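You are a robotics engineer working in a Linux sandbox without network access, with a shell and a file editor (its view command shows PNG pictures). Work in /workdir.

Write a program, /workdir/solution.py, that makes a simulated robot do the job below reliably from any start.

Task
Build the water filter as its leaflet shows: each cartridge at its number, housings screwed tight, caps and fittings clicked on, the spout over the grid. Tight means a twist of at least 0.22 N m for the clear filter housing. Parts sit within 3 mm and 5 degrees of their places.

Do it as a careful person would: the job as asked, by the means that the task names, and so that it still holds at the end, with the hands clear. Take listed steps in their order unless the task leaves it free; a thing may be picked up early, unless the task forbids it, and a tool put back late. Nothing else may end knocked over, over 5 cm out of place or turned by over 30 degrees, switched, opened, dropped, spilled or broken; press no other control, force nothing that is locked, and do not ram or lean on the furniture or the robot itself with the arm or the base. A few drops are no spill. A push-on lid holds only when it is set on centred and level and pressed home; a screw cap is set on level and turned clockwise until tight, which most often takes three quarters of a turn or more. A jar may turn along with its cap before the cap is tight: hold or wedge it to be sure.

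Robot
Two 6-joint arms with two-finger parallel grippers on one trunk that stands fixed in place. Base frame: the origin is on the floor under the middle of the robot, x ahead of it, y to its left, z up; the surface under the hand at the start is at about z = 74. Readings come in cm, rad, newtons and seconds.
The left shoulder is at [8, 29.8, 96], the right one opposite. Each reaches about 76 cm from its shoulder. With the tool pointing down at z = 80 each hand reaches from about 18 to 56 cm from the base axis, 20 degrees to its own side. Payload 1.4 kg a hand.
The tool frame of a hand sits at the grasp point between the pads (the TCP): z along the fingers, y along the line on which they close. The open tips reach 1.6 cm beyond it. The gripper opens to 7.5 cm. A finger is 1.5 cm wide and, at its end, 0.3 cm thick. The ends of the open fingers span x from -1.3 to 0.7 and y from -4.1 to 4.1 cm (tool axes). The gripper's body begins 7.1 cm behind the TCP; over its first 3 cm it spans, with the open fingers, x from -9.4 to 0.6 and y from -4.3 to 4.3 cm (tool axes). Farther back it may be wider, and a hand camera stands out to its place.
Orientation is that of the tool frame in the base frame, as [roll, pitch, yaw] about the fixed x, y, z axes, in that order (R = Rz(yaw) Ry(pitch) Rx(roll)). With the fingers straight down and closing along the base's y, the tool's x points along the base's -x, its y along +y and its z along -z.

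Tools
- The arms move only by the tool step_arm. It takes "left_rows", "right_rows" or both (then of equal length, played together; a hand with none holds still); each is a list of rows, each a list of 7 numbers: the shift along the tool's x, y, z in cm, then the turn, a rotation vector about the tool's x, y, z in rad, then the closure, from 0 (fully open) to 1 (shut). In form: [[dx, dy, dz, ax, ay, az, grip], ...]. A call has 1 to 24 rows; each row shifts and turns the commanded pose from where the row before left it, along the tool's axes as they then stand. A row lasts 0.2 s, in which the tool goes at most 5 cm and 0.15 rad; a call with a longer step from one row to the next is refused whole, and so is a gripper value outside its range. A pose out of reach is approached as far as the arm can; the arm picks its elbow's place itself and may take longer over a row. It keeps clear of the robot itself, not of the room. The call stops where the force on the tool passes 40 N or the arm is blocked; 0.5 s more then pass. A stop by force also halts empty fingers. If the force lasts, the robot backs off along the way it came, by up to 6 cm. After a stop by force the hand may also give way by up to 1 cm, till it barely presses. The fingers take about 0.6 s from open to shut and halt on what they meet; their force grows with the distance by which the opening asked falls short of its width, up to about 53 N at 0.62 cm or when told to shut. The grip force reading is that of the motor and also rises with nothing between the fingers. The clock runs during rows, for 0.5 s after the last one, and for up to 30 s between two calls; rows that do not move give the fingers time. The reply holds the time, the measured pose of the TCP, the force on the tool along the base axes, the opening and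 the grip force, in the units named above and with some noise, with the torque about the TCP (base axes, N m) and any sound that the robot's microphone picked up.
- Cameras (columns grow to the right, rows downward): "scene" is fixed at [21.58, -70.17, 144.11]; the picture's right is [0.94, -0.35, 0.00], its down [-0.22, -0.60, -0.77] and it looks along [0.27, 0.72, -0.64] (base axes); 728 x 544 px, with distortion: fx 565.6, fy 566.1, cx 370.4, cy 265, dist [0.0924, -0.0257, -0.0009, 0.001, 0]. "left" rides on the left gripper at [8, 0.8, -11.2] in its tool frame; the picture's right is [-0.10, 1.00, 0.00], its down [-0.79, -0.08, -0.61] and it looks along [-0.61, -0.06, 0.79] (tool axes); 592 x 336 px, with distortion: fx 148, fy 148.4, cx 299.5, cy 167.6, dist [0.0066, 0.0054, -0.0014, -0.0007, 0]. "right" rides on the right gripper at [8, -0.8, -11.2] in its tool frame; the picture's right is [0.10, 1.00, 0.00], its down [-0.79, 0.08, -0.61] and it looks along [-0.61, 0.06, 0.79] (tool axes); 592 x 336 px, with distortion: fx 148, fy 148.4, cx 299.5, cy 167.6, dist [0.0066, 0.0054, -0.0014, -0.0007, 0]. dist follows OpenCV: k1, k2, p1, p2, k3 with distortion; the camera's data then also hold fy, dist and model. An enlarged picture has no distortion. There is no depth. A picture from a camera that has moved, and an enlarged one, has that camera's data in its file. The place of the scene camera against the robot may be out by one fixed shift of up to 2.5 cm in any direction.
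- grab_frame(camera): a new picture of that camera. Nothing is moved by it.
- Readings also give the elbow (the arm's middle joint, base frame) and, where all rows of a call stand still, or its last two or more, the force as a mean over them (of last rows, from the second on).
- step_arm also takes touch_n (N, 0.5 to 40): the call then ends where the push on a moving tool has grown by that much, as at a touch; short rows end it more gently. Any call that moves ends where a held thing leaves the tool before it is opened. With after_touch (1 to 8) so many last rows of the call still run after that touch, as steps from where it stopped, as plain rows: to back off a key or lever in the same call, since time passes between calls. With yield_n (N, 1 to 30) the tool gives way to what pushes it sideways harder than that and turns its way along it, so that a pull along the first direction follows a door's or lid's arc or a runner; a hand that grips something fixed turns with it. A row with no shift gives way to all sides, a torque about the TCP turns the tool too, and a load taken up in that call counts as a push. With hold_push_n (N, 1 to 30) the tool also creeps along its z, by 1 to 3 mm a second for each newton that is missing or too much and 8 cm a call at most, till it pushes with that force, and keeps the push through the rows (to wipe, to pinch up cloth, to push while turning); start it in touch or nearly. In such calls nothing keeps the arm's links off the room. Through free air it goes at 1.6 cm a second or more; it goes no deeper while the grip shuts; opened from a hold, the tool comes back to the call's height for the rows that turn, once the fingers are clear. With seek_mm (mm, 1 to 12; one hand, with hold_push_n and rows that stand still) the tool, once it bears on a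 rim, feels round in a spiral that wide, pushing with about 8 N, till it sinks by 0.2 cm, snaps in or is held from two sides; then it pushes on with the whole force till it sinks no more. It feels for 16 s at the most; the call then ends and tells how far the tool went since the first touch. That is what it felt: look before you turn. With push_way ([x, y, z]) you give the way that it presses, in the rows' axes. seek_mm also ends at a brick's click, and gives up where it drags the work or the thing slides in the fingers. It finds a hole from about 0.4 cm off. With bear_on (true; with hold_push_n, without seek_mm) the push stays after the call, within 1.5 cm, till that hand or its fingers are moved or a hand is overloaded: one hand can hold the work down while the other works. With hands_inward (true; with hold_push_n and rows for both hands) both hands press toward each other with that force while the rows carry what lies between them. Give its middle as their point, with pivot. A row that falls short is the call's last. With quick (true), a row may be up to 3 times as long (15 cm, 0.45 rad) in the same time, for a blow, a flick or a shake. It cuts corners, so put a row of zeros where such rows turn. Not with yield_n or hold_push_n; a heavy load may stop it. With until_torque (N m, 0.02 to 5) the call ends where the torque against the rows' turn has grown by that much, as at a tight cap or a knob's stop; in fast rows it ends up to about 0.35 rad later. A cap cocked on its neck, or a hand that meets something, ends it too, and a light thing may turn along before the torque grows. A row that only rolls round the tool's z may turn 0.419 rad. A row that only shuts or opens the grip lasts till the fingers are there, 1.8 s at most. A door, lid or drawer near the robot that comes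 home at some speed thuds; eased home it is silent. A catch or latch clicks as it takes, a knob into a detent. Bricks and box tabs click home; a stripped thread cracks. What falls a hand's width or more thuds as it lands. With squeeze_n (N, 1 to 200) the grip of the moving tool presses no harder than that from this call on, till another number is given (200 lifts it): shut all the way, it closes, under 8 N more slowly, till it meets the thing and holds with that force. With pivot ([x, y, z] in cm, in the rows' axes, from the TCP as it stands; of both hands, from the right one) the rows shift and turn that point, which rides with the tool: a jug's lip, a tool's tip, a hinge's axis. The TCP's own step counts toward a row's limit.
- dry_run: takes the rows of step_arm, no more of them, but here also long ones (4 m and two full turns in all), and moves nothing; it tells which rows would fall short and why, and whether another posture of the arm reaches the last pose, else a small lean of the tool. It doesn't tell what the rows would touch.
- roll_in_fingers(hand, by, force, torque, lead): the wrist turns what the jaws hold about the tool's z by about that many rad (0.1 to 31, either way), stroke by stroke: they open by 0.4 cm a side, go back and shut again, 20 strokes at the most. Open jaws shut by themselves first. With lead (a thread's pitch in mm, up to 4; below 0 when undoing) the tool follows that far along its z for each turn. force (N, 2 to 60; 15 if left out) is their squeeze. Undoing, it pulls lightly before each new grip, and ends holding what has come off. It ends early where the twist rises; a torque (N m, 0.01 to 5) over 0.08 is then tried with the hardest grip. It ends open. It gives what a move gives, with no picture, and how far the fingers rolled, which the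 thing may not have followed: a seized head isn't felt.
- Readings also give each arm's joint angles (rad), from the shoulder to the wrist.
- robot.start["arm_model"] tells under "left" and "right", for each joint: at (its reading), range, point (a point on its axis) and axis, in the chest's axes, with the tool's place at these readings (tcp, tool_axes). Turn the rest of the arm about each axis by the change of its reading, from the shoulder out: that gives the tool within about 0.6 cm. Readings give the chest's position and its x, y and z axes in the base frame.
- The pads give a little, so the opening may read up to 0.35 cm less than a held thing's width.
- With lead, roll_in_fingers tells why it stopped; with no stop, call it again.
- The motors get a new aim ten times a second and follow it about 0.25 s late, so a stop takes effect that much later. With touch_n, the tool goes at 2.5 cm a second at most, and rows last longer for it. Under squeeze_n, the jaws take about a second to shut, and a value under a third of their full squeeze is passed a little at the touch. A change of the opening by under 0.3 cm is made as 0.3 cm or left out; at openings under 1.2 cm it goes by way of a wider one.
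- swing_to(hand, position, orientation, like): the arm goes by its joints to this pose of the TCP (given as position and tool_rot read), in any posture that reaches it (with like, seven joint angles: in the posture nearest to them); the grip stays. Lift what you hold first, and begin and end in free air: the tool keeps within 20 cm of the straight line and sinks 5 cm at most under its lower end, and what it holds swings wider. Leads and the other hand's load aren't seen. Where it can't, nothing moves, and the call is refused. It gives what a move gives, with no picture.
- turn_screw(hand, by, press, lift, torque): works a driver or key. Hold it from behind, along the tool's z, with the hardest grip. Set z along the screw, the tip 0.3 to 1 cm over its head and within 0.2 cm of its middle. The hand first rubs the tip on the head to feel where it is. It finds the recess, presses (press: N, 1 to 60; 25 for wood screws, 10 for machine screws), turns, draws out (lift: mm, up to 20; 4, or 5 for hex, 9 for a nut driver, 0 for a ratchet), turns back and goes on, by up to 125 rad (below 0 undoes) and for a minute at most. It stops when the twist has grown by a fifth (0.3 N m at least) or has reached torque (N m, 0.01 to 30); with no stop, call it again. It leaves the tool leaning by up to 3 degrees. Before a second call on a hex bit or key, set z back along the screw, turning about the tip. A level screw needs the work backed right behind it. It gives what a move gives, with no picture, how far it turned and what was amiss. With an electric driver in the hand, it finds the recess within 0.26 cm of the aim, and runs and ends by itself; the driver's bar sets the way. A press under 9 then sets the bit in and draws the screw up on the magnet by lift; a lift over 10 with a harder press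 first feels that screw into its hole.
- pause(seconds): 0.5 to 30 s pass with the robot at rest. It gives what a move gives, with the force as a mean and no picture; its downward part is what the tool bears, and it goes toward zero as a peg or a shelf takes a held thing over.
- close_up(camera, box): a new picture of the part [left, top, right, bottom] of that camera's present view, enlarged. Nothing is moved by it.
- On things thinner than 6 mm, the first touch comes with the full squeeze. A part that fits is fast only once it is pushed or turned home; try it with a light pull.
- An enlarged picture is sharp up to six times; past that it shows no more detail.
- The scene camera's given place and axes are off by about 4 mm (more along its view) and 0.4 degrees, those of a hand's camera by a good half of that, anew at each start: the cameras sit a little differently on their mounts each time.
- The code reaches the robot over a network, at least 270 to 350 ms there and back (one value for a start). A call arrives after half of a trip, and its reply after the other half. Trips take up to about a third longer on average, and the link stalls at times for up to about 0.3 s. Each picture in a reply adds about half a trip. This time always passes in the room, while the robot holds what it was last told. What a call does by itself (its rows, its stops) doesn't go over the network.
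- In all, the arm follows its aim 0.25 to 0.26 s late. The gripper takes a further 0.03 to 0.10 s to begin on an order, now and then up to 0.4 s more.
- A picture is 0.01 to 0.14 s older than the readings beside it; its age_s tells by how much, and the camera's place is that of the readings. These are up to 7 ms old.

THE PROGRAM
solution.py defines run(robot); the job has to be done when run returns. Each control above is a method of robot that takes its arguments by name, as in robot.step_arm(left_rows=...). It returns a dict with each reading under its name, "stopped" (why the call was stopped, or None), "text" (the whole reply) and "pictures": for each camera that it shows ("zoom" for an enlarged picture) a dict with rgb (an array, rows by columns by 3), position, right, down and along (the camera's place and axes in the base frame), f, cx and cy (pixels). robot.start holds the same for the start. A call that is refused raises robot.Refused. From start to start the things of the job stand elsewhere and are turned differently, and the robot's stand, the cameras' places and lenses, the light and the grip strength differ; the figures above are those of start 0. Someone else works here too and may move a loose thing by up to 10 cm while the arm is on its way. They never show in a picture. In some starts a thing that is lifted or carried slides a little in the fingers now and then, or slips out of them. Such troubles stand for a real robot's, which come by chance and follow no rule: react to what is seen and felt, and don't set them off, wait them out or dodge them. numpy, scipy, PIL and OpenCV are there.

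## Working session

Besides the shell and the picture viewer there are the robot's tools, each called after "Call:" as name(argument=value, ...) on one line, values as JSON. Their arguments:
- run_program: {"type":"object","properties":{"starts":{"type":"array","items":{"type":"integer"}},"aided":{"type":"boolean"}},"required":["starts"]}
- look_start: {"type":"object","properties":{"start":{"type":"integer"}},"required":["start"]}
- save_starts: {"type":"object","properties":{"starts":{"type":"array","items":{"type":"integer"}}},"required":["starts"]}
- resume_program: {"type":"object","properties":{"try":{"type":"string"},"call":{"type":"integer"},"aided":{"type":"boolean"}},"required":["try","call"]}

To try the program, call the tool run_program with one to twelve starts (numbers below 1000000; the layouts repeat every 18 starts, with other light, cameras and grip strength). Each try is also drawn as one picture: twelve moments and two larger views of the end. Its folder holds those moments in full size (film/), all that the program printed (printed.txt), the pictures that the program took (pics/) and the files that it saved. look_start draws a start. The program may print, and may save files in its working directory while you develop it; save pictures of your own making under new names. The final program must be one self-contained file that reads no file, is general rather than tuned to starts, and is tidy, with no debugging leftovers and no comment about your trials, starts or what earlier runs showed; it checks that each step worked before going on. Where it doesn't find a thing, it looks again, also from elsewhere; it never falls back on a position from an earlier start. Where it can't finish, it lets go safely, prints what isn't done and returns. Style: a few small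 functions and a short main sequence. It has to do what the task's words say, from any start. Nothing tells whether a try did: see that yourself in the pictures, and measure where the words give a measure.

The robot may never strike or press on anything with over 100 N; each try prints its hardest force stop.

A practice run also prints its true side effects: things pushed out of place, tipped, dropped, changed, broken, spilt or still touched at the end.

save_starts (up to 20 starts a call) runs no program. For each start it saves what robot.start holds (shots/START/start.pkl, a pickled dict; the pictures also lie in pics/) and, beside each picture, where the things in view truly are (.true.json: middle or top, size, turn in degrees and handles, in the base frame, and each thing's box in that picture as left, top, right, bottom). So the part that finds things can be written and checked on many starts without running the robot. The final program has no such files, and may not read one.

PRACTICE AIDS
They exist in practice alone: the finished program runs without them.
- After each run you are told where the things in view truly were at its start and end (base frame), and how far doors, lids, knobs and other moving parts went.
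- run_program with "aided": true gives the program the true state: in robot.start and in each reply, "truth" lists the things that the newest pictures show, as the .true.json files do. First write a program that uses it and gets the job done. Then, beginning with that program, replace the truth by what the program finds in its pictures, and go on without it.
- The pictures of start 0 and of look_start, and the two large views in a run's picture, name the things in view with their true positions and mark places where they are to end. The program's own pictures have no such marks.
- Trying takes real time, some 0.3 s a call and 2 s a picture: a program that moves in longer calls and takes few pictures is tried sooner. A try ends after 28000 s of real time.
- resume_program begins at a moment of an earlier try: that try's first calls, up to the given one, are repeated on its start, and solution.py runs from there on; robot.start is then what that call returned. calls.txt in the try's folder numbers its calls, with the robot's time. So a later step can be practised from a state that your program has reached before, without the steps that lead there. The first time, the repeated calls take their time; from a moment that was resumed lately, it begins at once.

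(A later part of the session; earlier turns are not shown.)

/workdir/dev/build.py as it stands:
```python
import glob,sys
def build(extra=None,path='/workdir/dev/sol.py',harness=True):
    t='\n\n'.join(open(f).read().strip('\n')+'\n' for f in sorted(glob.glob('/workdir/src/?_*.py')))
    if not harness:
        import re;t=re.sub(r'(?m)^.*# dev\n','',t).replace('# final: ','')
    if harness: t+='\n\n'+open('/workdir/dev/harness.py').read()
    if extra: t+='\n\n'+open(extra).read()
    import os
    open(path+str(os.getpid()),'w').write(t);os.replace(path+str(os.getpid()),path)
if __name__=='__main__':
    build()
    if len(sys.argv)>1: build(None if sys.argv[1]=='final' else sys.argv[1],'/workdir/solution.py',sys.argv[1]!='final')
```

```bash
cd /workdir/dev; python build.py final; cp /workdir/solution.py /tmp/final_check.py; wc /tmp/final_check.py; sed -n 1,420p /tmp/final_check.py
```

```text
 1903 11868 94012 /tmp/final_check.py
"""Builds the water filter of the leaflet with two arms. Lengths are in cm, poses are 4 x 4 matrices."""
from contextlib import suppress
from copy import copy
from functools import cache, cached_property
from itertools import islice, product

import cv2
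import numpy as np
from numpy.linalg import inv, norm
from scipy import ndimage
from scipy.optimize import least_squares
from scipy.spatial import ConvexHull
from scipy.spatial.transform import Rotation

cv2.setNumThreads(1)
RANDOM = np.random.default_rng(0)
PI = np.pi
UP = np.array([0., 0., 1.])
TABLE = 74.0


class Setback(Exception):
    """A step did not work; it may be tried again."""


# ---------------------------------------------------------------- poses

def pose(shift=(0, 0, 0), turn=(0, 0, 0)):
    """The pose, or array of poses, with this shift and rotation vector."""
    shift, turn = np.broadcast_arrays(np.asarray(shift, float), np.asarray(turn, float))
    out = np.zeros(shift.shape[:-1] + (4, 4))
    out[..., :3, :3] = Rotation.from_rotvec(turn.reshape(-1, 3).copy()).as_matrix().reshape(shift.shape + (3,))
    out[..., :3, 3] = shift
    out[..., 3, 3] = 1
    return out


def spin(axis, angle):
    return pose(turn=np.multiply.outer(angle, np.eye(3)['xyz'.index(axis)]))


def exp(twist):
    return pose(twist[..., :3], twist[..., 3:])


def log(frame):
    turn = Rotation.from_matrix(frame[..., :3, :3].reshape(-1, 3, 3)).as_rotvec()
    return np.concatenate([frame[..., :3, 3], turn.reshape(frame.shape[:-2] + (3,))], -1)


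def apply(frame, points):
    return np.asarray(points, float) @ np.swapaxes(frame[..., :3, :3], -1, -2) + frame[..., None, :3, 3]


def unit(vectors):
    return vectors / (norm(vectors, axis=-1, keepdims=True) + 1e-12)


def circle(count):
    return np.arange(count) * 2 * PI / count


def raised(frames, height):
    return pose(np.multiply.outer(height, UP)) @ frames


def level(frame, height):
    """The frame set upright at this height."""
    return pose((*frame[:2, 3], height), (0, 0, np.arctan2(frame[1, 0], frame[0, 0])))


def doubt(frame, shift, turn):
    """Columns: the small motions of these sizes along and about the axes of frame, as twists."""
    axes, origin = frame[:3, :3], frame[:3, 3]
    twists = np.block([[axes, np.cross(origin, axes.T).T], [np.zeros((3, 3)), axes]])
    return twists * np.r_[np.broadcast_to(shift, 3), np.broadcast_to(turn, 3)]


def climb(score, frames, spread, rounds=6, brood=60):
    """Improves each frame by ever smaller random motions; gives frames and scores, best first."""
    for level in range(rounds):
        twists = RANDOM.normal(size=(len(frames), brood, spread.shape[-1])) @ np.swapaxes(spread, -1, -2)
        twists[:, 0] = 0
        trials = frames[:, None] @ exp(twists * .7 ** level)
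        scores = score(trials.reshape(-1, 4, 4)).reshape(len(frames), brood)
        frames = trials[np.arange(len(frames)), scores.argmax(1)]
    order = np.argsort(-scores.max(1))
    return frames[order], scores.max(1)[order]


# ---------------------------------------------------------------- kinematics

LOW = np.array([-2.58, -1.536, .56, -1.536, -1.536, -2.059])  # with a straighter elbow the force readings run wild
HIGH = np.array([2.58, 2.059, 3.054, 1.536, 1.536, 2.059])


def links(side, joints):
    """Frames of the six links and of the tool; side is 1 for the left arm, -1 for the right."""
    q = np.moveaxis(np.asarray(joints, float), -1, 0)
    chain = [((6, 30 * side, 96), 'z', q[0]), ((2, 0, 0), 'y', q[1]), ((0, 0, 26.4), 'y', q[2] - PI / 2),
             ((24.5, 0, 6), 'y', q[3]), ((7.4, 0, 0), 'z', -q[4]), ((0, 0, 0), 'x', q[5]),
             ((16.63, 0, -4.4), 'y', PI / 2)]
    frames = [np.eye(4)]
    for shift, axis, angle in chain:
        frames.append(frames[-1] @ pose(shift, np.multiply.outer(angle, np.eye(3)['xyz'.index(axis)])))
    return frames[1:]


def forward(side, joints):
    return links(side, joints)[-1]


def inverse(side, tool):
    """The joint angles for these tool poses; out of reach they lie beyond the joints' ranges."""
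    x, y, z, place = (tool[..., :3, i] for i in range(4))
    wrist = place - 16.63 * z - 4.4 * x - (6, 30 * side, 96)
    yaw = np.arctan2(wrist[..., 1], wrist[..., 0])
    cos, sin = np.cos(yaw), np.sin(yaw)
    across = [v[..., 1] * cos - v[..., 0] * sin for v in (x, y, z)]
    pitch = np.arctan2(-z[..., 2], z[..., 0] * cos + z[..., 1] * sin)
    out = np.hypot(wrist[..., 0], wrist[..., 1]) - 2 - 7.4 * np.cos(pitch)
    up = wrist[..., 2] + 7.4 * np.sin(pitch)
    upper, fore = 26.4, np.hypot(24.5, 6)
    bend = np.arccos(np.clip((out ** 2 + up ** 2 - upper ** 2 - fore ** 2) / (2 * upper * fore), -1, 1))
    shoulder = np.arctan2(out, up) - np.arctan2(fore * np.sin(bend), upper + fore * np.cos(bend))
    elbow = bend + np.arctan2(6, 24.5)
    return np.stack([yaw, shoulder, elbow, pitch - shoulder - elbow + PI / 2,
                     -np.arcsin(np.clip(across[2], -1, 1)), np.arctan2(across[0], across[1])], -1)


def sag(side, joints):
    """How far the joints give under the arm's weight."""
    frames = links(side, joints)
    masses = [(1, (0, 0, 13), 1.2), (2, (12, 0, 4), .9), (3, (4, 0, 0), .4), (5, (6, 0, 0), 1.)]
    give = np.zeros(6)
    for joint, axis, softness in ((1, (0, 1, 0), .0007), (2, (0, 1, 0), .0031), (3, (0, 1, 0), .0052),
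                                  (4, (0, 0, -1), .017)):
        moment = sum(mass * (apply(frames[link], [at])[0] - frames[joint][:3, 3])
                     for link, at, mass in masses if link >= joint)
        give[joint] = softness * np.cross(moment, -.098 * UP) @ frames[joint][:3, :3] @ axis
    return give


# ---------------------------------------------------------------- shapes

def hull(points):
    """The face planes of a convex hull, and samples of its edges: point, direction and both normals."""
    body = ConvexHull(points)
    planes, samples = body.equations, []
    for face, neighbours in enumerate(body.neighbors):
        for corner, other in enumerate(neighbours):
            if face < other and planes[face, :3] @ planes[other, :3] < 1 - 1e-6:
                a, b = points[np.delete(body.simplices[face], corner)]
                count = max(1, round(norm(b - a) / .25))
                samples += [(a + (b - a) * t, unit(b - a), planes[face, :3], planes[other, :3])
                            for t in (np.arange(count) + .5) / count]
    return np.unique(planes.round(5), axis=0), np.array(samples)


def scatter(points, count, gap):
    """Up to count of the points, evenly spread and at least gap apart."""
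    chosen, far = [0], norm(points - points[0], axis=1)
    while len(chosen) < count and far.max() > gap:
        chosen.append(far.argmax())
        far = np.minimum(far, norm(points - points[chosen[-1]], axis=1))
    return points[chosen]


def span(planes, points, rays, margin):
    """From where to where, between 0 and 1, each ray runs within a convex body that is grown by a margin."""
    planes = planes.astype(np.float32)
    slope = planes[:, :3] @ rays.T
    cross = (margin - planes[:, 3:] - planes[:, :3] @ points.T) / np.where(slope == 0, 1e-9, slope)
    return np.where(slope < 0, cross, 0).max(0, initial=0), np.where(slope < 0, 1, cross).min(0, initial=1)


class Solid:
    """A convex piece of a shape, maybe with a convex hollow. With along, only edges that run that way show."""

    def __init__(self, colour, points, hollow=None, along=None):
        self.colour, self.points = colour, points
        self.planes, self.edges = hull(points)
        self.hollow = np.array([[0, 0, 1, 1e3]])
        if hollow is not None:
            walls, rims = hull(hollow)
            self.hollow = walls[norm(walls[:, None] - self.planes, axis=2).min(1) > 1e-3]
            rims = rims[(rims[:, 2] * rims[:, 3]).sum(1) < .85]
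            rims[:, 3] = -rims[:, 2]
            self.edges = np.vstack([self.edges, rims])
        if along is not None:
            self.edges = self.edges[abs(self.edges[:, 1] @ unit(np.asarray(along))) > .3]

    def moved(self, frame):
        solid = copy(self)
        solid.points, solid.edges = apply(frame, self.points), self.edges @ frame[:3, :3].T
        solid.edges[:, 0] += frame[:3, 3]
        solid.planes, solid.hollow = self.planes @ inv(frame), self.hollow @ inv(frame)
        return solid

    def holds(self, points, margin):
        depth = [(points @ planes[:, :3].T + planes[:, 3]).max(-1) for planes in (self.planes, self.hollow)]
        return (depth[0] < margin) & (depth[1] > -margin)

    def cuts(self, points, rays, margin):
        """Which of these rays meet the solid between their points and their ends."""
        enter, leave = span(self.planes, points, rays, margin)
        enter_hollow, leave_hollow = span(self.hollow, points, rays, -margin)
        return (enter < leave) & ((enter < enter_hollow) | (leave > leave_hollow))


def lathe(*profile, at=(0, 0, 0), sides=36):
    """Points of the body of revolution with this profile of (radius, height)."""
    return np.array([(r * np.cos(a), r * np.sin(a), z) for r, z in profile for a in circle(sides)]) + at


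def block(length, width, bottom, top, at=(0, 0, 0)):
    return np.array([(i * length / 2, j * width / 2, z) for i in (-1, 1) for j in (-1, 1) for z in (bottom, top)]) + at


def bent_tube(colour, centre, bend, radius, angles):
    """Solids of a tube that runs round the z axis of the frame centre."""
    section = apply(pose((bend, 0, 0), (PI / 2, 0, 0)), lathe((radius, 0), sides=24))
    cuts = apply(centre @ spin('z', angles), section)
    solids = [Solid(colour, np.vstack(pair)) for pair in zip(cuts, cuts[1:])]
    for solid, a, b in zip(solids, cuts, cuts[1:]):
        solid.edges = solid.edges[abs(solid.edges[:, 1] @ unit(b.mean(0) - a.mean(0))) > .9]
    return solids


class Shape:
    """A rigid body made of solids: what it hides, its outline from a viewpoint and how far points are from it."""
    see_through = None

    def __init__(self, *solids):
        self.solids = solids
        self.edges = np.vstack([solid.edges for solid in solids])
        self.points = np.vstack([solid.points for solid in solids])
        self.low, self.high = self.points.min(0), self.points.max(0)
        self.middle = (self.low + self.high) / 2
        self.radius = norm(self.points - self.middle, axis=1).max()

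    @cached_property
    def opaque(self):
        """The solids that can't be seen through, and the middles and radii of balls round them."""
        solids = [solid for solid in self.solids if solid.colour != self.see_through]
        middles = np.array([(solid.points.min(0) + solid.points.max(0)) / 2 for solid in solids])
        return solids, middles, np.array([norm(s.points - middle, axis=1).max() for s, middle in zip(solids, middles)])

    def hides(self, points, eye, margin):
        solids, middles, radii = self.opaque
        along = (middles - eye) @ unit(points - eye).T
        near = ((middles - eye) ** 2).sum(1)[:, None] - along ** 2 < (radii[:, None] + max(margin, 0)) ** 2
        near &= along - radii[:, None] - margin < norm(points - eye, axis=1)
        hidden, points, rays = np.zeros(len(points), bool), np.float32(points), np.float32(eye - points)
        for solid, open_yet in zip(solids, near):
            open_yet &= ~hidden
            if open_yet.any():
                hidden[open_yet] = solid.cuts(points[open_yet], rays[open_yet], margin)
        return hidden

    def outline(self, eye, up):
        """Points and directions of the edges that show where nothing hides them; steel also mirrors the horizon."""
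        points, ways, *normals = self.edges.transpose(1, 0, 2)
        rays = unit(eye - points)
        facing, creased = (rays * normals).sum(2), np.prod(normals, 0).sum(1) < .6
        skyward = 2 * facing * (normals @ up) - rays @ up + .03
        mirroring = (self.solids[0].colour == 'steel') & (skyward.prod(0) < 0)
        shows = (facing.prod(0) < 0) | ((creased | mirroring) & (facing[0] > 0))
        return points[shows], ways[shows]

    @cached_property
    def grid(self):
        """Cell size, and for each cell the number of its solid (0 for none) and the distance to the shape."""
        cell = max(.1, (self.high - self.low).prod() ** (1 / 3) / 90)
        owner = np.zeros(np.rint((self.high - self.low) / cell).astype(int) + 1, np.uint8)
        for number, solid in enumerate(self.solids, 1):
            first, last = (np.rint((f(solid.points, 0) - self.low) / cell).astype(int) for f in (np.min, np.max))
            for layer in range(first[2], last[2] + 1):
                index = np.mgrid[first[0]:last[0] + 1, first[1]:last[1] + 1, layer:layer + 1].reshape(3, -1).T
                owner[tuple(index[solid.holds(self.low + index * cell, cell / 2)].T)] = number
        return cell, owner, (ndimage.distance_transform_edt(owner == 0) * cell).astype(np.float32)

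    def distance(self, points):
        cell, _, distances = self.grid
        inside = np.clip(points, self.low, self.high)
        index = np.rint((inside - self.low) / cell).astype(int)
        return np.hypot(distances[index[..., 0], index[..., 1], index[..., 2]], norm(points - inside, axis=-1))

    @cached_property
    def skin(self):
        """Points spread evenly over the shape's edges."""
        return scatter(self.edges[:, 0], 90, .5)


class Body:
    """A shape at a pose."""

    def __init__(self, shape, frame):
        self.shape, self.frame = shape, frame

    @property
    def middle(self):
        return apply(self.frame, [self.shape.middle])[0]

    def hides(self, points, eye, margin):
        local = apply(inv(self.frame), np.vstack([eye, points]))
        return self.shape.hides(local[1:], local[0], margin)


# ---------------------------------------------------------------- the things of the job

COLOURS = {  # tints and how much they vary
    'red': [(1.05, -.08, -.5), (.25, .13, .5)], 'orange': [(.7, -.38, -.3), (.15, .12, .4)],
    'blue': [(-.33, .53, -.35), (.2, .16, .5)], 'wood': [(.43, -.19, -.28), (.09, .07, .3)],
    'white': [(.155, .045, .25), (.06, .055, .33)], 'steel': [(.145, .08, .15), (.07, .06, .6)],
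    'grey': [(.12, .115, -.35), (.06, .055, .3)], 'black': [(.13, .09, -1.1), (.1, .08, .45)]}
BASE_HEIGHT = 3.3
NECKS = [(4.2, 8.8, 0), (4.2, 0, 0), (4.2, -8.8, 0)]
SPOUT_STUB, KNOB_STUB, ELBOW_STUB = (-4.4, 10.2, 0), (-4.4, -5.2, 0), (-4.4, -10.4, 0)
NECK_HEIGHT = 1.52
DISH_FRAME = (-4.4, 3, 0)
FINGER_SECTIONS = np.array([(1.45, -.52, .25), (.25, -1.35, .49), (-1.35, -2.87, .83), (-3.15, -4.94, 1.56),
                            (-5.2, -8.97, 2.42), (-6.6, -9.1, 2.3)])  # height, back edge and thickness
FINGERTIP = pose((.05, 0, 1.5))  # the middle of the edge in which the shut fingers end


def base_shape():
    corner = lathe((.5, -2.8), (.6, -2.7), (.6, -.45), (.54, -.23), (.38, -.06), (.15, 0), sides=12)
    solids = [Solid('white', np.vstack([corner + (.2 + x, y, 0) for x in (-7.9, 7.9) for y in (-12.4, 12.4)])),
              Solid('white', block(6.24, 9.24, 0, .4, DISH_FRAME), block(5.74, 8.74, 0, .4, DISH_FRAME))]
    for at in NECKS:
        solids += [Solid('grey', *(lathe((radius, 0), (radius, NECK_HEIGHT), at=at) for radius in (2.38, 2.03))),
                   Solid('grey', lathe((.59, 0), (.59, 2.76), (.4, 3), at=at, sides=24))]
    for at in (SPOUT_STUB, KNOB_STUB, ELBOW_STUB):
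        solids.append(Solid('grey', lathe((.58, 0), (.58, 1.16), (.44, 1.41), at=at, sides=24)))
    return Shape(*solids)


def over_base(base, points):
    return (abs(apply(inv(base), points)[..., :2]) < (8.6, 13)).all(-1)


def finger_solids(side, opening=0.):
    cuts = [[(x, side * (opening / 2 + y), z) for x in (back, .63) for y in (0, thick)]
            for z, back, thick in FINGER_SECTIONS]
    return [Solid('black', np.vstack(pair), along=UP) for pair in zip(cuts, cuts[1:])]


BASE = base_shape()
FINGERS = {side: Shape(*finger_solids(side)) for side in (-1, 1)}
OPEN_JAWS = Shape(*finger_solids(-1, 7.5)[:4], *finger_solids(1, 7.5)[:4])
PALM = Shape(Solid('black', block(9.6, 9.4, -9.4, -6.6, (-4.1, 0, 0))))
TRUNK = Body(Shape(Solid('black', block(20, 88, 70, 85.7, (6.5, 0, 0))),
                   *(Solid('black', block(length, 11, bottom, 103, (length / 2 - 1.2, y, 0)))
                     for length, bottom in ((10, 85), (13.7, 93.5)) for y in (-30, 30))), pose())
LIMBS = {1: Shape(Solid('white', block(9, 9, -5, 31))), 2: Shape(Solid('white', block(34, 9, -4, 10, (12, 0, 0)))),
         3: Shape(Solid('black', block(14, 8, -4, 8, (4, 0, 0)))),
         6: Shape(Solid('black', block(7, 7, -17, -9, (-4.4, 0, 0))), Solid('black', block(12, 4, -14.5, -10.5, (5, 0, 0))))}


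class Kind(Shape):
    """A kind of loose thing; its frame is at the middle of its foot, with z up as it is built in.

    rests: how it may lie on the table; wobble: how far it may lean from that; fold: the turns about z that leave it
    the same; under: the colours of what lies on it.
    """
    see_through = 'clear'

    def __init__(self, name, solids, rests=(pose(),), wobble=.01, fold=24, under=()):
        super().__init__(*solids)
        self.name, self.colours, self.rests, self.wobble = name, [solids[0].colour, *under], np.array(rests), wobble
        self.twins = spin('z', circle(fold))

    @cached_property
    def probes(self):
        """Points in the solids of the thing's own colour, and points a little outside its shape."""
        points = RANDOM.uniform(self.low - 1.3, self.high + 1.3, (9000, 3))
        inside = np.any([solid.holds(points, .02) for solid in self.solids if solid.colour in self.colours], 0)
        return scatter(points[inside], 60, 0), scatter(points[abs(self.distance(points) - 1) < .3], 60, 0)

    def likeness(self, tints):
        return np.max([np.exp(-(((tints - middle) / spread) ** 2).sum(-1) / 2)
                       for middle, spread in np.float32([COLOURS[colour] for colour in self.colours])], 0)

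    def resembles(self, colour):
        return colour in COLOURS and self.likeness(COLOURS[colour][0]) > .1

    def apart(self, one, others):
        """How far poses of the thing are from one pose."""
        marks = [(0, 0, 0), (0, 0, self.high[2] + self.high[0]), (0, self.low[1] * (len(self.twins) < 3), 0)]
        return norm(apply(one @ self.twins[:2], marks) - apply(others, marks)[..., None, :, :], axis=-1).max(-1).min(-1)


def lying(height, middle, roll=0., slope=0.):
    """The pose of a thing on its side, with this point of its axis at this height."""
    return pose((0, 0, height)) @ spin('y', PI / 2 + slope) @ pose((0, 0, -middle), (0, 0, roll))


def cartridge(colour):
    return Kind(f'{colour} cartridge', [Solid(colour, lathe((1.9, 0), (1.9, 9.38), (1.7, 9.6))),
                                        Solid('grey', lathe((.67, 9.6), (.67, 10.08), (.55, 10.3), sides=24))],
                [pose(), lying(1.9, 4.7)])


RING = Kind('ring', [Solid('red', lathe((2.95, .1), (2.95, .39)), lathe((2.44, .1), (2.44, .39))),
                     Solid('red', lathe((2.95, .39), (2.85, .5)), lathe((2.44, .39), (2.54, .5)))],
            [pose((0, 0, z)) for z in (0, 1.8)], .12)
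CARTRIDGES = [cartridge(colour) for colour in ('white', 'black', 'orange')]
CAP = Kind('cap', [Solid('blue', lathe((1.5, 0), (1.5, 1.17), (1.3, 1.38)))], [pose(), lying(1.5, .69)])
KNOB = Kind('knob', [Solid('black', lathe((1.5, 0), (1.5, 2.05), (1.2, 2.4)))], [pose(), lying(1.5, 1.2)])
HOUSING = Kind('housing', [Solid('blue', lathe((2.88, 0), (2.88, 1.73)), lathe((2.47, 0), (2.47, 1.73))),
                           Solid('blue', lathe((2.88, 9.05), (2.88, 10.6)), lathe((2.6, 9.05), (2.6, 10.6))),
                           Solid('clear', lathe((2.8, .1), (2.8, 11), (2.04, 11.6)))], [pose(), lying(2.88, 5.8)])
DISH = Kind('dish', [Solid('grey', block(5.55, 8.5, 0, 1.58), block(5.11, 8.06, .24, 1.58))], fold=2)
GRID = Kind('grid', [*[Solid('steel', block(.26, 7.7, 0, 2.3, (x, 0, 0))) for x in (-2.22, 2.22)],
                     *[Solid('steel', block(4.7, .7, 2.15, 2.3, (0, 1.167 * y, 0))) for y in range(-3, 4)]], fold=2)
ELBOW = Kind('elbow', [Solid('grey', lathe((1.1, 0), (1.1, 2.66), (.79, 3.05)), lathe((.62, 0), (.62, 1.4))),
                       Solid('grey', apply(pose((0, 0, 2.12), (PI / 2, 0, 0)),
                                           lathe((.67, .8), (.67, 2.04), (.57, 2.34), sides=24)))],
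             [pose(), lying(1.1, 1.5, .23), lying(1.1, 1.5, PI - .23)], .04, 1)
```

```bash
sed -n 420,900p /tmp/final_check.py
```

```text
             [pose(), lying(1.1, 1.5, .23), lying(1.1, 1.5, PI - .23)], .04, 1)
SPOUT = Kind('spout', [Solid('steel', lathe((1.69, 0), (1.69, 2.77), (.8, 3.55), sides=48), lathe((.6, 0), (.6, 1.4))),
                       Solid('steel', lathe((.48, 3.55), (.48, 9), sides=24), along=UP),
                       *bent_tube('steel', pose((0, -3.53, 9), (0, PI / 2, 0)), 3.53, .48,
                                  np.linspace(PI / 2, 3 * PI / 2, 9))],
             [*[lying(z, 2.77, roll, slope) for z, slope in ((1.68, .13), (2.2, 0)) for roll in (0, PI)], pose(1.2 * UP)],
             .12, 1)
RING_RACK = Kind('ring rack', [Solid('wood', block(7.7, 23.8, 0, 1)), Solid('wood', block(2, 23.8, 1, 1.77))],
                 fold=2, under=['red'])
SPOUT_RACK = Kind('spout rack', [Solid('wood', block(6, 11.6, 0, 1.2)),
                                 Solid('wood', lathe((.55, 1.2), (.55, 2.6), at=(0, 2.1, 0), sides=12))], fold=1)
LEAFLET = Kind('leaflet', [Solid('white', apply(spin('y', .41), block(.3, 43, 0, 30)))], fold=1)
LEAFLET.probes = [apply(spin('y', .41), points) for points in (
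    [(0, y, z) for y in np.linspace(-21, 21, 15) for z in (.5, 3, 6, 10)],
    [(0, y, z) for y in (-23, 23) for z in range(1, 11)] + [(-1.5, y, -.6) for y in range(-20, 21, 2)])]


# ---------------------------------------------------------------- fitting shapes to pictures

EDGE_ERROR = 3  # pixels; large, since neighbouring points of an edge err alike


def raw_tints(rgb):
    """Per pixel: log of red and of blue over green, and log brightness."""
    level = np.log(cv2.GaussianBlur(rgb.astype(np.float32), (0, 0), .7) + 6)
    return np.dstack([level[..., 0] - level[..., 1], level[..., 2] - level[..., 1], level.mean(2)])


def table_tint(tints, guess=None):
    """The tint of the green table: the commonest one near the guess, or else near the greenest."""
    tints = tints[tints[..., 2] > 4.3]
    if guess is None:
        likely = tints[norm(tints[:, :2] - (-.16, -.1), axis=1) < .25]
        guess = np.median(likely[np.argsort(likely[:, :2].sum(1))[:len(likely) // 5]], axis=0)
    for width in (.06, .04, .03):
        near = norm(tints[:, :2] - guess[:2], axis=1) < width
        guess = np.median(tints[near], axis=0) if near.sum() > 2000 else guess
    return guess


class View:
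    """A picture without distortion, the pose of its camera and the bodies that may be in the way."""

    def __init__(self, picture, camera, blockers=(), table=None):
        self.rgb, self.camera, self.blockers, self.table = picture['rgb'], camera, list(blockers), table
        self.focal, self.centre = picture['f'], np.array([picture['cx'], picture['cy']])
        self.size = np.array(self.rgb.shape[1::-1])

    @cached_property
    def smooth(self):
        return cv2.GaussianBlur(np.sqrt(self.rgb + np.float32(15)), (0, 0), .8)

    @cached_property
    def tints(self):
        """The tints, with the table at (0, 0, 0)."""
        tints = raw_tints(self.rgb)
        return tints - table_tint(tints, self.table)

    def colouring(self, kind, known):
        """Two planes: how much each pixel has the kind's colour, and 0 where known bodies hide or resemble it."""
        free = np.zeros(self.rgb.shape[:2], np.uint8)
        free[1:-1, 1:-1] = 1
        for body in [*self.blockers, *known]:
            for solid in body.shape.solids:
                counts = body in self.blockers or np.ptp(solid.points[:, 2]) > 5 or kind.resembles(solid.colour)
                if counts and (apply(inv(self.camera) @ body.frame, solid.points)[:, 2] > .5).all():
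                    cv2.fillConvexPoly(free, cv2.convexHull(self.pixels(body.frame, solid.points).astype(np.int32)), 0)
        free = cv2.erode(free, np.ones((3, 3))).astype(np.float32)
        return np.dstack([kind.likeness(self.tints) * free, free])

    def pixels(self, frames, points):
        seen = apply(inv(self.camera) @ frames, points)
        return seen[..., :2] / np.maximum(seen[..., 2:], .1) * self.focal + self.centre

    def extent(self, shape, frame):
        """How large the shape shows, as far as it is in the picture."""
        at = self.pixels(frame, shape.skin)
        return at.std(0).mean() * ((at > 3) & (at < self.size - 4)).all(1).mean() ** 3

    def among(self, bodies):
        """The same view, with more bodies in the way."""
        view = copy(self)
        view.smooth, view.blockers = self.smooth, [*self.blockers, *bodies]
        return view

    def outline(self, shape, frame):
        """The edge points of the shape that the picture should show, and their normals in the picture."""
        eye = self.camera[:3, 3]
        points, ways = shape.outline(apply(inv(frame), [eye])[0], frame[2, :3])
        at = self.pixels(frame, points)
        shown = ((at > 3) & (at < self.size - 4)).all(1)
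        for body, margin in [(Body(shape, frame), -.03), *((body, .07) for body in self.blockers)]:
            shown[shown] = ~body.hides(apply(frame, points[shown]), eye, margin)
        ways = unit(self.pixels(frame, points + .01 * ways) - at)
        return points[shown], (ways[:, ::-1] * (1, -1))[shown]

    def grain(self, blur):
        """At each pixel, how strongly edges nearby run one way, as a vector of twice their normal's angle."""
        image = cv2.GaussianBlur(self.smooth, (0, 0), 1)
        gx, gy = (cv2.Sobel(image, -1, *order, scale=1 / 8) for order in ((1, 0), (0, 1)))
        xx, yy, xy = (gx * gx).sum(2), (gy * gy).sum(2), (gx * gy).sum(2)
        return cv2.GaussianBlur(np.dstack([xx - yy, 2 * xy]) / (xx + yy + .06)[..., None], (0, 0), blur)

    def edges_near(self, at, normals, reach):
        """For each pixel the offset along its normal to the likeliest edge within reach, and a weight."""
        steps = np.arange(-reach - 1, reach + 2)
        lines = at[:, None] + normals[:, None] * steps[:, None]
        profile = sum(sample(self.smooth, lines + (normals[:, ::-1] * (side, -side))[:, None]) for side in (-2, 0, 2))
        slope = norm(profile[:, 2:] - profile[:, :-2], axis=2) / 3
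        left, mid, right = slope[:, :-2], slope[:, 1:-1], slope[:, 2:]
        peaks = mid * ((mid >= left) & (mid > right))
        best = np.arange(len(at)), (np.sqrt(peaks) * np.exp(-(steps[2:-2] / reach) ** 2)).argmax(1)
        shift = (left - right)[best] / np.minimum(2 * (left - 2 * mid + right)[best], -1e-6)
        return steps[2:-2][best[1]] + np.clip(shift, -1, 1), np.clip(peaks[best] / .4 - .5, 0, 1)


def sample(image, at):
    at = at.astype(np.float32)
    return cv2.remap(image, at[..., 0], at[..., 1], cv2.INTER_LINEAR, borderMode=cv2.BORDER_REPLICATE)


class Fit:
    """A pose refined on the edges in pictures. support: the share of the outline found; certainty: its information."""

    def __init__(self, views, shape, frame, guess, spread, reaches=(7, 5, 4, 3)):
        self.frame, self.support, self.found = frame, 0, 0
        self.certainty = prior = inv(spread @ spread.T)
        for reach in reaches:
            sights = [(view, *view.outline(shape, self.frame)) for view in views]
            sights = [self.match(*sight, reach) for sight in sights if len(sight[1]) >= 12]
            if not sights:
                return
            weights = np.concatenate([sight[-1] for sight in sights])
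            for _ in range(4):
                misses, slopes = map(np.concatenate, zip(*(self.misses(*sight[:-1]) for sight in sights)))
                weighted = slopes.T * weights / (EDGE_ERROR * (1 + (3 * misses / reach) ** 2)) ** 2
                self.certainty = weighted @ slopes + prior
                pull = weighted @ misses - prior @ log(inv(guess) @ self.frame)
                self.frame = self.frame @ exp(np.linalg.solve(self.certainty, pull))
        self.found = (weights * np.exp(-(misses / 1.5) ** 2)).sum()
        self.support = self.found / len(misses)

    def match(self, view, points, normals, reach):
        at = view.pixels(self.frame, points)
        offsets, weights = view.edges_near(at, normals, reach)
        return view, points, normals, at + normals * offsets[:, None], weights

    def misses(self, view, points, normals, edges):
        """How far each point is from its edge, and how it moves toward it with a twist of the frame."""
        relative = inv(view.camera) @ self.frame
        seen = apply(relative, points)
        pull = np.c_[normals, -(normals * seen[:, :2]).sum(1) / seen[:, 2]] * view.focal / seen[:, 2:]
        pull = pull @ relative[:3, :3]
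        return ((edges - view.pixels(self.frame, points)) * normals).sum(1), np.c_[pull, np.cross(points, pull)]


def locate(views, shape, guess, spread):
    """The best fit of the shape near the guess; spread holds the twists by which the guess may be out."""
    fits = [Fit(views, shape, guess, guess, spread)]
    frames, marks = guess @ exp(RANDOM.normal(size=(1500, spread.shape[1])) @ spread.T), []
    for view in views:
        points, normals = view.outline(shape, guess)
        if len(points) >= 12:
            some = RANDOM.permutation(len(points))[:150]
            nx, ny = normals[some].T
            blur = view.pixels(frames, points[some]).std(0).mean()
            marks.append((view, points[some], np.c_[nx * nx - ny * ny, 2 * nx * ny], blur))
    if marks:
        for coarseness, keep, size in ((1 / 7, 10, .4), (0, 6, .15)):
            grains = [view.grain(max(2, blur * coarseness)) for view, _, _, blur in marks]

            def score(trials):
                return sum((sample(grain, view.pixels(trials, points)) * doubled).sum((1, 2))
                           for grain, (view, points, doubled, _) in zip(grains, marks))

            frames, _ = climb(score, frames[np.argsort(-score(frames))[:keep]], spread * size, rounds=4)
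        fits += [Fit(views, shape, frame, guess, spread) for frame in frames[:3]]
    return max(fits, key=lambda fit: fit.found * fit.support)


# ---------------------------------------------------------------- an arm and its camera

FULL_OPENING = 7.5
FRICTION = np.array([.001, .003, .003, .009, .009, .009])  # how far each joint trails its command
STIFFNESS = np.array([300, 450, 290, 25, 13, 9])  # N m per rad
SCENE_VIEW = [0, 0, 728, 544]
TABLE_VIEW = [152, 0, 448, 168]  # the part of a hand's picture that the gripper leaves free


def camera_pose(picture):
    axes = Rotation.from_matrix(np.array([picture[key] for key in ('right', 'down', 'along')]).T)
    return pose(picture['position'], axes.as_rotvec())


class Camera:
    """lens holds the data of the camera's whole picture, and camera its pose."""

    def __init__(self, robot, name):
        self.robot, self.name, self.lens = robot, name, robot.start['pictures'][name]
        self.table = table_tint(raw_tints(self.lens['rgb']))

    def hand(self):
        return []

    def view(self, picture, blockers):
        return View(picture, self.camera, [*self.hand(), *blockers], self.table)

    def close_up(self, box):
        return self.robot.close_up(camera=self.name, box=[int(edge) for edge in box])['pictures']['zoom']

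    def picture(self, box, blockers=()):
        return self.view(self.close_up(box), blockers)

    def zoom(self, points, margin, blockers=()):
        """A picture enlarged on these points."""
        wide = View(self.lens, self.camera)
        seen = apply(inv(self.camera), points)
        at = wide.pixels(np.eye(4), points)[seen[:, 2] > 3]
        if not ((at > 0) & (at < wide.size)).all(1).any():
            raise Setback('out of sight')
        pad = margin * wide.focal / max(np.median(seen[:, 2]), 5)
        low, high = np.maximum(at.min(0) - pad, 0), np.minimum(at.max(0) + pad, wide.size)
        half = wide.size * np.clip(((high - low) / wide.size).max(), 1 / 6, 1) / 2
        middle = np.clip((low + high) / 2, half, wide.size - half)
        return self.picture([*(middle - half), *(middle + half)], blockers)


class SceneCamera(Camera):
    """The fixed camera."""

    def __init__(self, robot):
        super().__init__(robot, 'scene')
        self.camera = camera_pose(self.lens)


class Arm(Camera):
    """An arm, commanded in true poses: its readings are corrected by what the calibration finds."""

    def __init__(self, robot, name):
        super().__init__(robot, name)
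        self.side, self.offsets, self.shift = 1 if name == 'left' else -1, np.zeros(6), np.zeros(3)
        self.read(robot.start)
        self.aim, self.trail, self.closure = self.angles, np.zeros(6), 0.
        self.mount = self.stated_mount = inv(forward(self.side, self.angles)) @ camera_pose(self.lens)
        self.parked = self.aside(.9)
        self.goal, self.mishaps = self.tool, []  # the last pose asked for, and those at which something went wrong
        self.snapped = False  # whether a snap has been heard since a part was last fetched
        self.part = self.load = self.width = self.origin = None  # what it holds, how, and where it took it

    def read(self, reply):
        self.reply = reply
        turn = Rotation.from_euler('xyz', reply[f'{self.name}_tool_rot']).as_rotvec()
        self.note(pose(reply[f'{self.name}_position'], turn))
        self.opening = reply[f'{self.name}_gripper_width']

    def note(self, tool):
        self.angles = inverse(self.side, tool)
        self.bent = self.angles + sag(self.side, self.angles)

    @property
    def joints(self):
        return self.bent + self.offsets

    @property
    def tool(self):
        return self.place(self.joints)

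    def place(self, joints):
        return pose(self.shift) @ forward(self.side, joints)

    def solve(self, tools):
        return inverse(self.side, pose(-self.shift) @ tools)

    def room(self, joints):
        """How far the joints are from the ends of their ranges."""
        return np.minimum(joints - self.offsets - LOW, HIGH - joints + self.offsets).min(-1)

    def over(self, azimuth, radius, height, lean=0., roll=0.):
        """A tool pose given from the shoulder; azimuth and roll count outward, the fingers lean away."""
        swung = pose((6, 30 * self.side, height)) @ spin('z', azimuth * self.side) @ pose((radius, 0, 0))
        return swung @ spin('y', PI - lean) @ spin('z', roll * self.side)

    def overlook(self, x, y):
        """A tool pose high above all things, in which the camera has this point of the table in its free view."""
        ahead, outward = x - 6, y * self.side - 30
        far = np.hypot(ahead, outward)
        lean = np.clip((far - 25) / 90, .05, .5)
        radius = np.clip(far + 8.6 + 11 * lean - 37 * np.tan(lean + .27), 20, 52)
        return self.over(np.arctan2(outward, ahead), radius, 102, lean)

    def aside(self, azimuth):
        """A tool pose out of the other arm's way, in sight of the base."""
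        return self.over(azimuth, 22, 102, .15, azimuth + .4)

    def step(self, rows, **options):
        """Plays the rows; gives why they were stopped, or None."""
        rows = [[*map(float, row), self.closure] for row in rows]
        self.read(self.robot.step_arm(**{f'{self.name}_rows': rows}, **options))
        self.snapped |= 'snap' in self.reply['text']
        return self.reply['stopped']

    def play(self, aims, **options):
        """Commands these joint angles one after another, from the first, which is the present command."""
        tools = forward(self.side, aims)
        stopped = self.step(log(inv(tools[:-1]) @ tools[1:]), **options)
        self.aim, self.trail = (self.angles, np.zeros(6)) if stopped else (aims[-1], self.trail)
        return stopped

    def follow(self, path, speed=1., **options):
        """Moves through these joint angles, easing in and out and making up for the joints' friction."""
        path, self.goal = np.vstack([self.joints, path]), self.place(path[-1])
        fine = np.vstack([path[:1]] + [np.linspace(a, b, 9)[1:] for a, b in zip(path, path[1:])])
        tools = forward(self.side, fine)
        steps = log(inv(tools[:-1]) @ tools[1:])
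        way = np.r_[0, np.maximum(norm(steps[:, :3], axis=1) / 4.2, norm(steps[:, 3:], axis=1) / .115).cumsum()]
        count = int(1.45 * way[-1] / speed) + 2
        if count > 24:
            half = np.searchsorted(way, way[-1] / 2).clip(1, len(way) - 2)
            return self.follow(fine[1:half + 1], speed, **options) or self.follow(fine[half + 1:], speed, **options)
        times = np.linspace(0, 1, count + 1)
        eased = way[-1] * (times / 4 + 3 / 8 * (1 - np.cos(PI * times)))
        goals = np.array([np.interp(eased, way, joint) for joint in fine.T]).T
        goals -= np.outer(times, sag(self.side, fine[-1]) - sag(self.side, fine[0]))
        aims, trail = [np.clip(self.aim, self.angles - FRICTION - .01, self.angles + FRICTION + .01)], self.trail
        for change in np.diff(goals, axis=0):
            before, trail = trail, np.clip(trail + 5 * change, -FRICTION, FRICTION)
            aims.append(aims[-1] + change + trail - before)
        self.trail = trail
        return self.play(aims, **options)

    def line(self, tool, speed=.5, **options):
        """Moves the tool straight to a pose."""
        motion = log(inv(self.tool) @ tool)
        path = self.solve(self.tool @ exp(np.outer(np.linspace(0, 1, 6)[1:], motion)))
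        if self.room(path).min() < -.06:
            raise Setback('out of reach')
        return self.follow(path, speed, **options)

    def reach(self, tool, **options):
        """Moves the tool straight to a pose, and again while the soft joints leave it short."""
        for _ in range(3):
            stopped = self.line(tool, **options)
            if self.miss(tool) < .22:
                break
        return stopped

    def settle(self, tool):
        """Moves gently toward a pose, and then takes out the strain from whatever it has met."""
        lead, trail = self.aim - self.angles, self.trail
        if not self.line(tool, .3, touch_n=10):
            self.play([self.aim, self.angles + lead])
            self.trail = trail

    def miss(self, tool):
        """How far the tool is from a pose, in cm, counting a turn as the way that it makes at 8 cm."""
        motion = log(inv(self.tool) @ tool)
        return max(norm(motion[:3]), 8 * norm(motion[3:]))

    def update_part(self):
        """Moves the held part's pose along with the tool."""
        if self.part:
            self.part.frame = self.tool @ self.load

    def update_load(self):
        """Takes from the held part's pose how it sits in the fingers."""
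        if self.part:
            self.load = inv(self.tool) @ self.part.frame

    def centre(self, goal):
        """Brings the load's foot over a point, by the two joints with the least friction."""
        joints = np.eye(6)[[0, 2]]
        for attempt in range(8):
            here = (self.tool @ self.load)[:3, 3]
            if norm((goal - here)[:2]) < .05 + attempt / 100:
                break
            slopes = ((self.place(self.joints + 1e-3 * joints) @ self.load)[:, :3, 3] - here).T / 1e-3
            aims = self.aim, self.aim + np.linalg.solve(slopes[:2], (goal - here)[:2]) * (.9, .6) @ joints
            self.play(aims)

    def bearing(self, force):
        """The options that keep the tool pressed down with this force."""
        return dict(hold_push_n=force, push_way=(-forward(self.side, self.angles)[2, :3]).tolist())

    def push(self, point, force):
        """Pushes straight down with a point on the tool until a snap, and eases off; gives the force that was felt.

        Each joint is commanded beyond its angle by what its share of the force takes, so that no force goes sideways.
        """
        heights = (self.place(self.joints + 1e-3 * np.eye(7, 6, -1)) @ point)[:, 2, 3]
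        per_newton = 10 * (heights[0] - heights[1:]) / STIFFNESS
        aim, felt = self.aim + self.solve(raised(self.tool, -.2)) - self.joints, 0
        for _ in range(5):
            aim = aim + .7 * (force + 1 - felt) * per_newton
            stopped = self.play(np.linspace(self.aim, aim, 6))
            felt = self.reply[f'{self.name}_ft_force'][2]
            if stopped or felt > force - 2 or 'snap' in self.reply['text']:
                break
        if not stopped:
            self.play(np.linspace(aim, aim - 1.2 * felt * per_newton, 6))
        return felt

    def twist(self, frame, angle):
        """Grips hard, strains clockwise about a frame's upright axis and eases off; gives the torque that was felt."""
        self.grip(0, 50)
        start = self.aim
        turned = self.solve(frame @ spin('z', -angle) @ inv(frame) @ self.tool)
        self.play(np.linspace(start, start + turned - self.joints, 4))
        self.step(np.zeros((2, 6)))
        force, torque = (self.reply[f'{self.name}_ft_{what}'] for what in ('force', 'torque'))
        felt = torque[2] + np.cross((self.tool - frame)[:3, 3] / 100, force)[2]
        self.play(np.linspace(self.aim, start, 3))
        return felt

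    def grip(self, opening, squeeze=200):
        self.closure = float(np.clip(1 - opening / FULL_OPENING, 0, 1))
        self.step(np.zeros((1, 6)), squeeze_n=squeeze)

    @property
    def camera(self):
        return self.tool @ self.mount

    def hand(self):
        """The bodies of the gripper as its camera sees them."""
        fingers = [Body(FINGERS[side], self.tool @ pose((0, side * self.opening / 2, 0))) for side in (-1, 1)]
        return fingers + [Body(PALM, self.tool)]

    def limbs(self, joints):
        frames = pose(self.shift) @ np.array(links(self.side, joints))
        return [Body(shape, frames[link]) for link, shape in LIMBS.items()] + [Body(PALM, frames[-1])]

    def close_up(self, box):
        picture = super().close_up(box)
        self.note(camera_pose(picture) @ inv(self.stated_mount))
        return picture

    def find_fingers(self):
        """Corrects the camera's place on the gripper by where it sees the open fingers."""
        view = self.picture([180, 110, 420, 246])
        view.blockers = self.hand()[2:]
        fit = locate([view], OPEN_JAWS, self.tool, doubt(self.mount, .25, .005))
        return inv(fit.frame) @ self.camera if fit.support > .4 else None


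# ---------------------------------------------------------------- finding things

CONVINCING = .23  # the merit of a fit that needs no second search


def resting(kind, frame, shift, turn):
    """The twists by which a thing that rests on something may be off this pose."""
    upright = inv(frame) @ pose(apply(frame, [kind.middle])[0])
    return doubt(upright, (shift, shift, .1 + 4 * kind.wobble), (kind.wobble, kind.wobble, turn))


def guesses(kind, colourings, base, low, high):
    """Poses in which the kind's colour, as all views see it, fills its shape and fades round it."""
    cell = max(.25, (np.prod(high - low) / 3e5) ** (1 / 3))
    grid = np.stack(np.meshgrid(*(np.arange(a, b, cell) for a, b in zip(low, high)), indexing='ij'), -1)
    total = sum(sample(colouring, view.pixels(np.eye(4), grid.reshape(len(grid), -1, 3)))
                for view, colouring in colourings.items())
    volume = (total[..., 0] / (total[..., 1] + .5)).reshape(grid.shape[:3])

    def score(frames):
        inside, around = (ndimage.map_coordinates(volume, (apply(frames, points) - low).T / cell, order=1)
                          for points in kind.probes)
        return inside.mean(0) - 2 * (around ** 2.5).mean(0)

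    stride = max(1, int(kind.radius / 6 / cell))
    heat = ndimage.uniform_filter(volume.max(2), int(1.5 * kind.radius / cell))[::stride, ::stride]
    places = grid[::stride, ::stride, 0].reshape(-1, 3)[np.argsort(-heat, None)[:1200]]
    places[:, 2] = TABLE + BASE_HEIGHT * over_base(base, places)
    found = []
    for rest in kind.rests:
        turns = [0] if len(kind.twins) > 2 and abs(rest[2, 2]) > .9 else circle(24)
        frames = (pose(places)[:, None] @ spin('z', turns) @ rest).reshape(-1, 4, 4)
        frames = distinct(kind, frames[np.argsort(-score(frames))[:300]], kind.radius / 3, 14)
        found += zip(*climb(score, frames, np.array([resting(kind, f, cell * stride, .1) for f in frames]), 4, 30))
    return distinct(kind, [frame for frame, _ in sorted(found, key=lambda pair: -pair[1])], .5, 30)


def distinct(kind, frames, gap, count):
```

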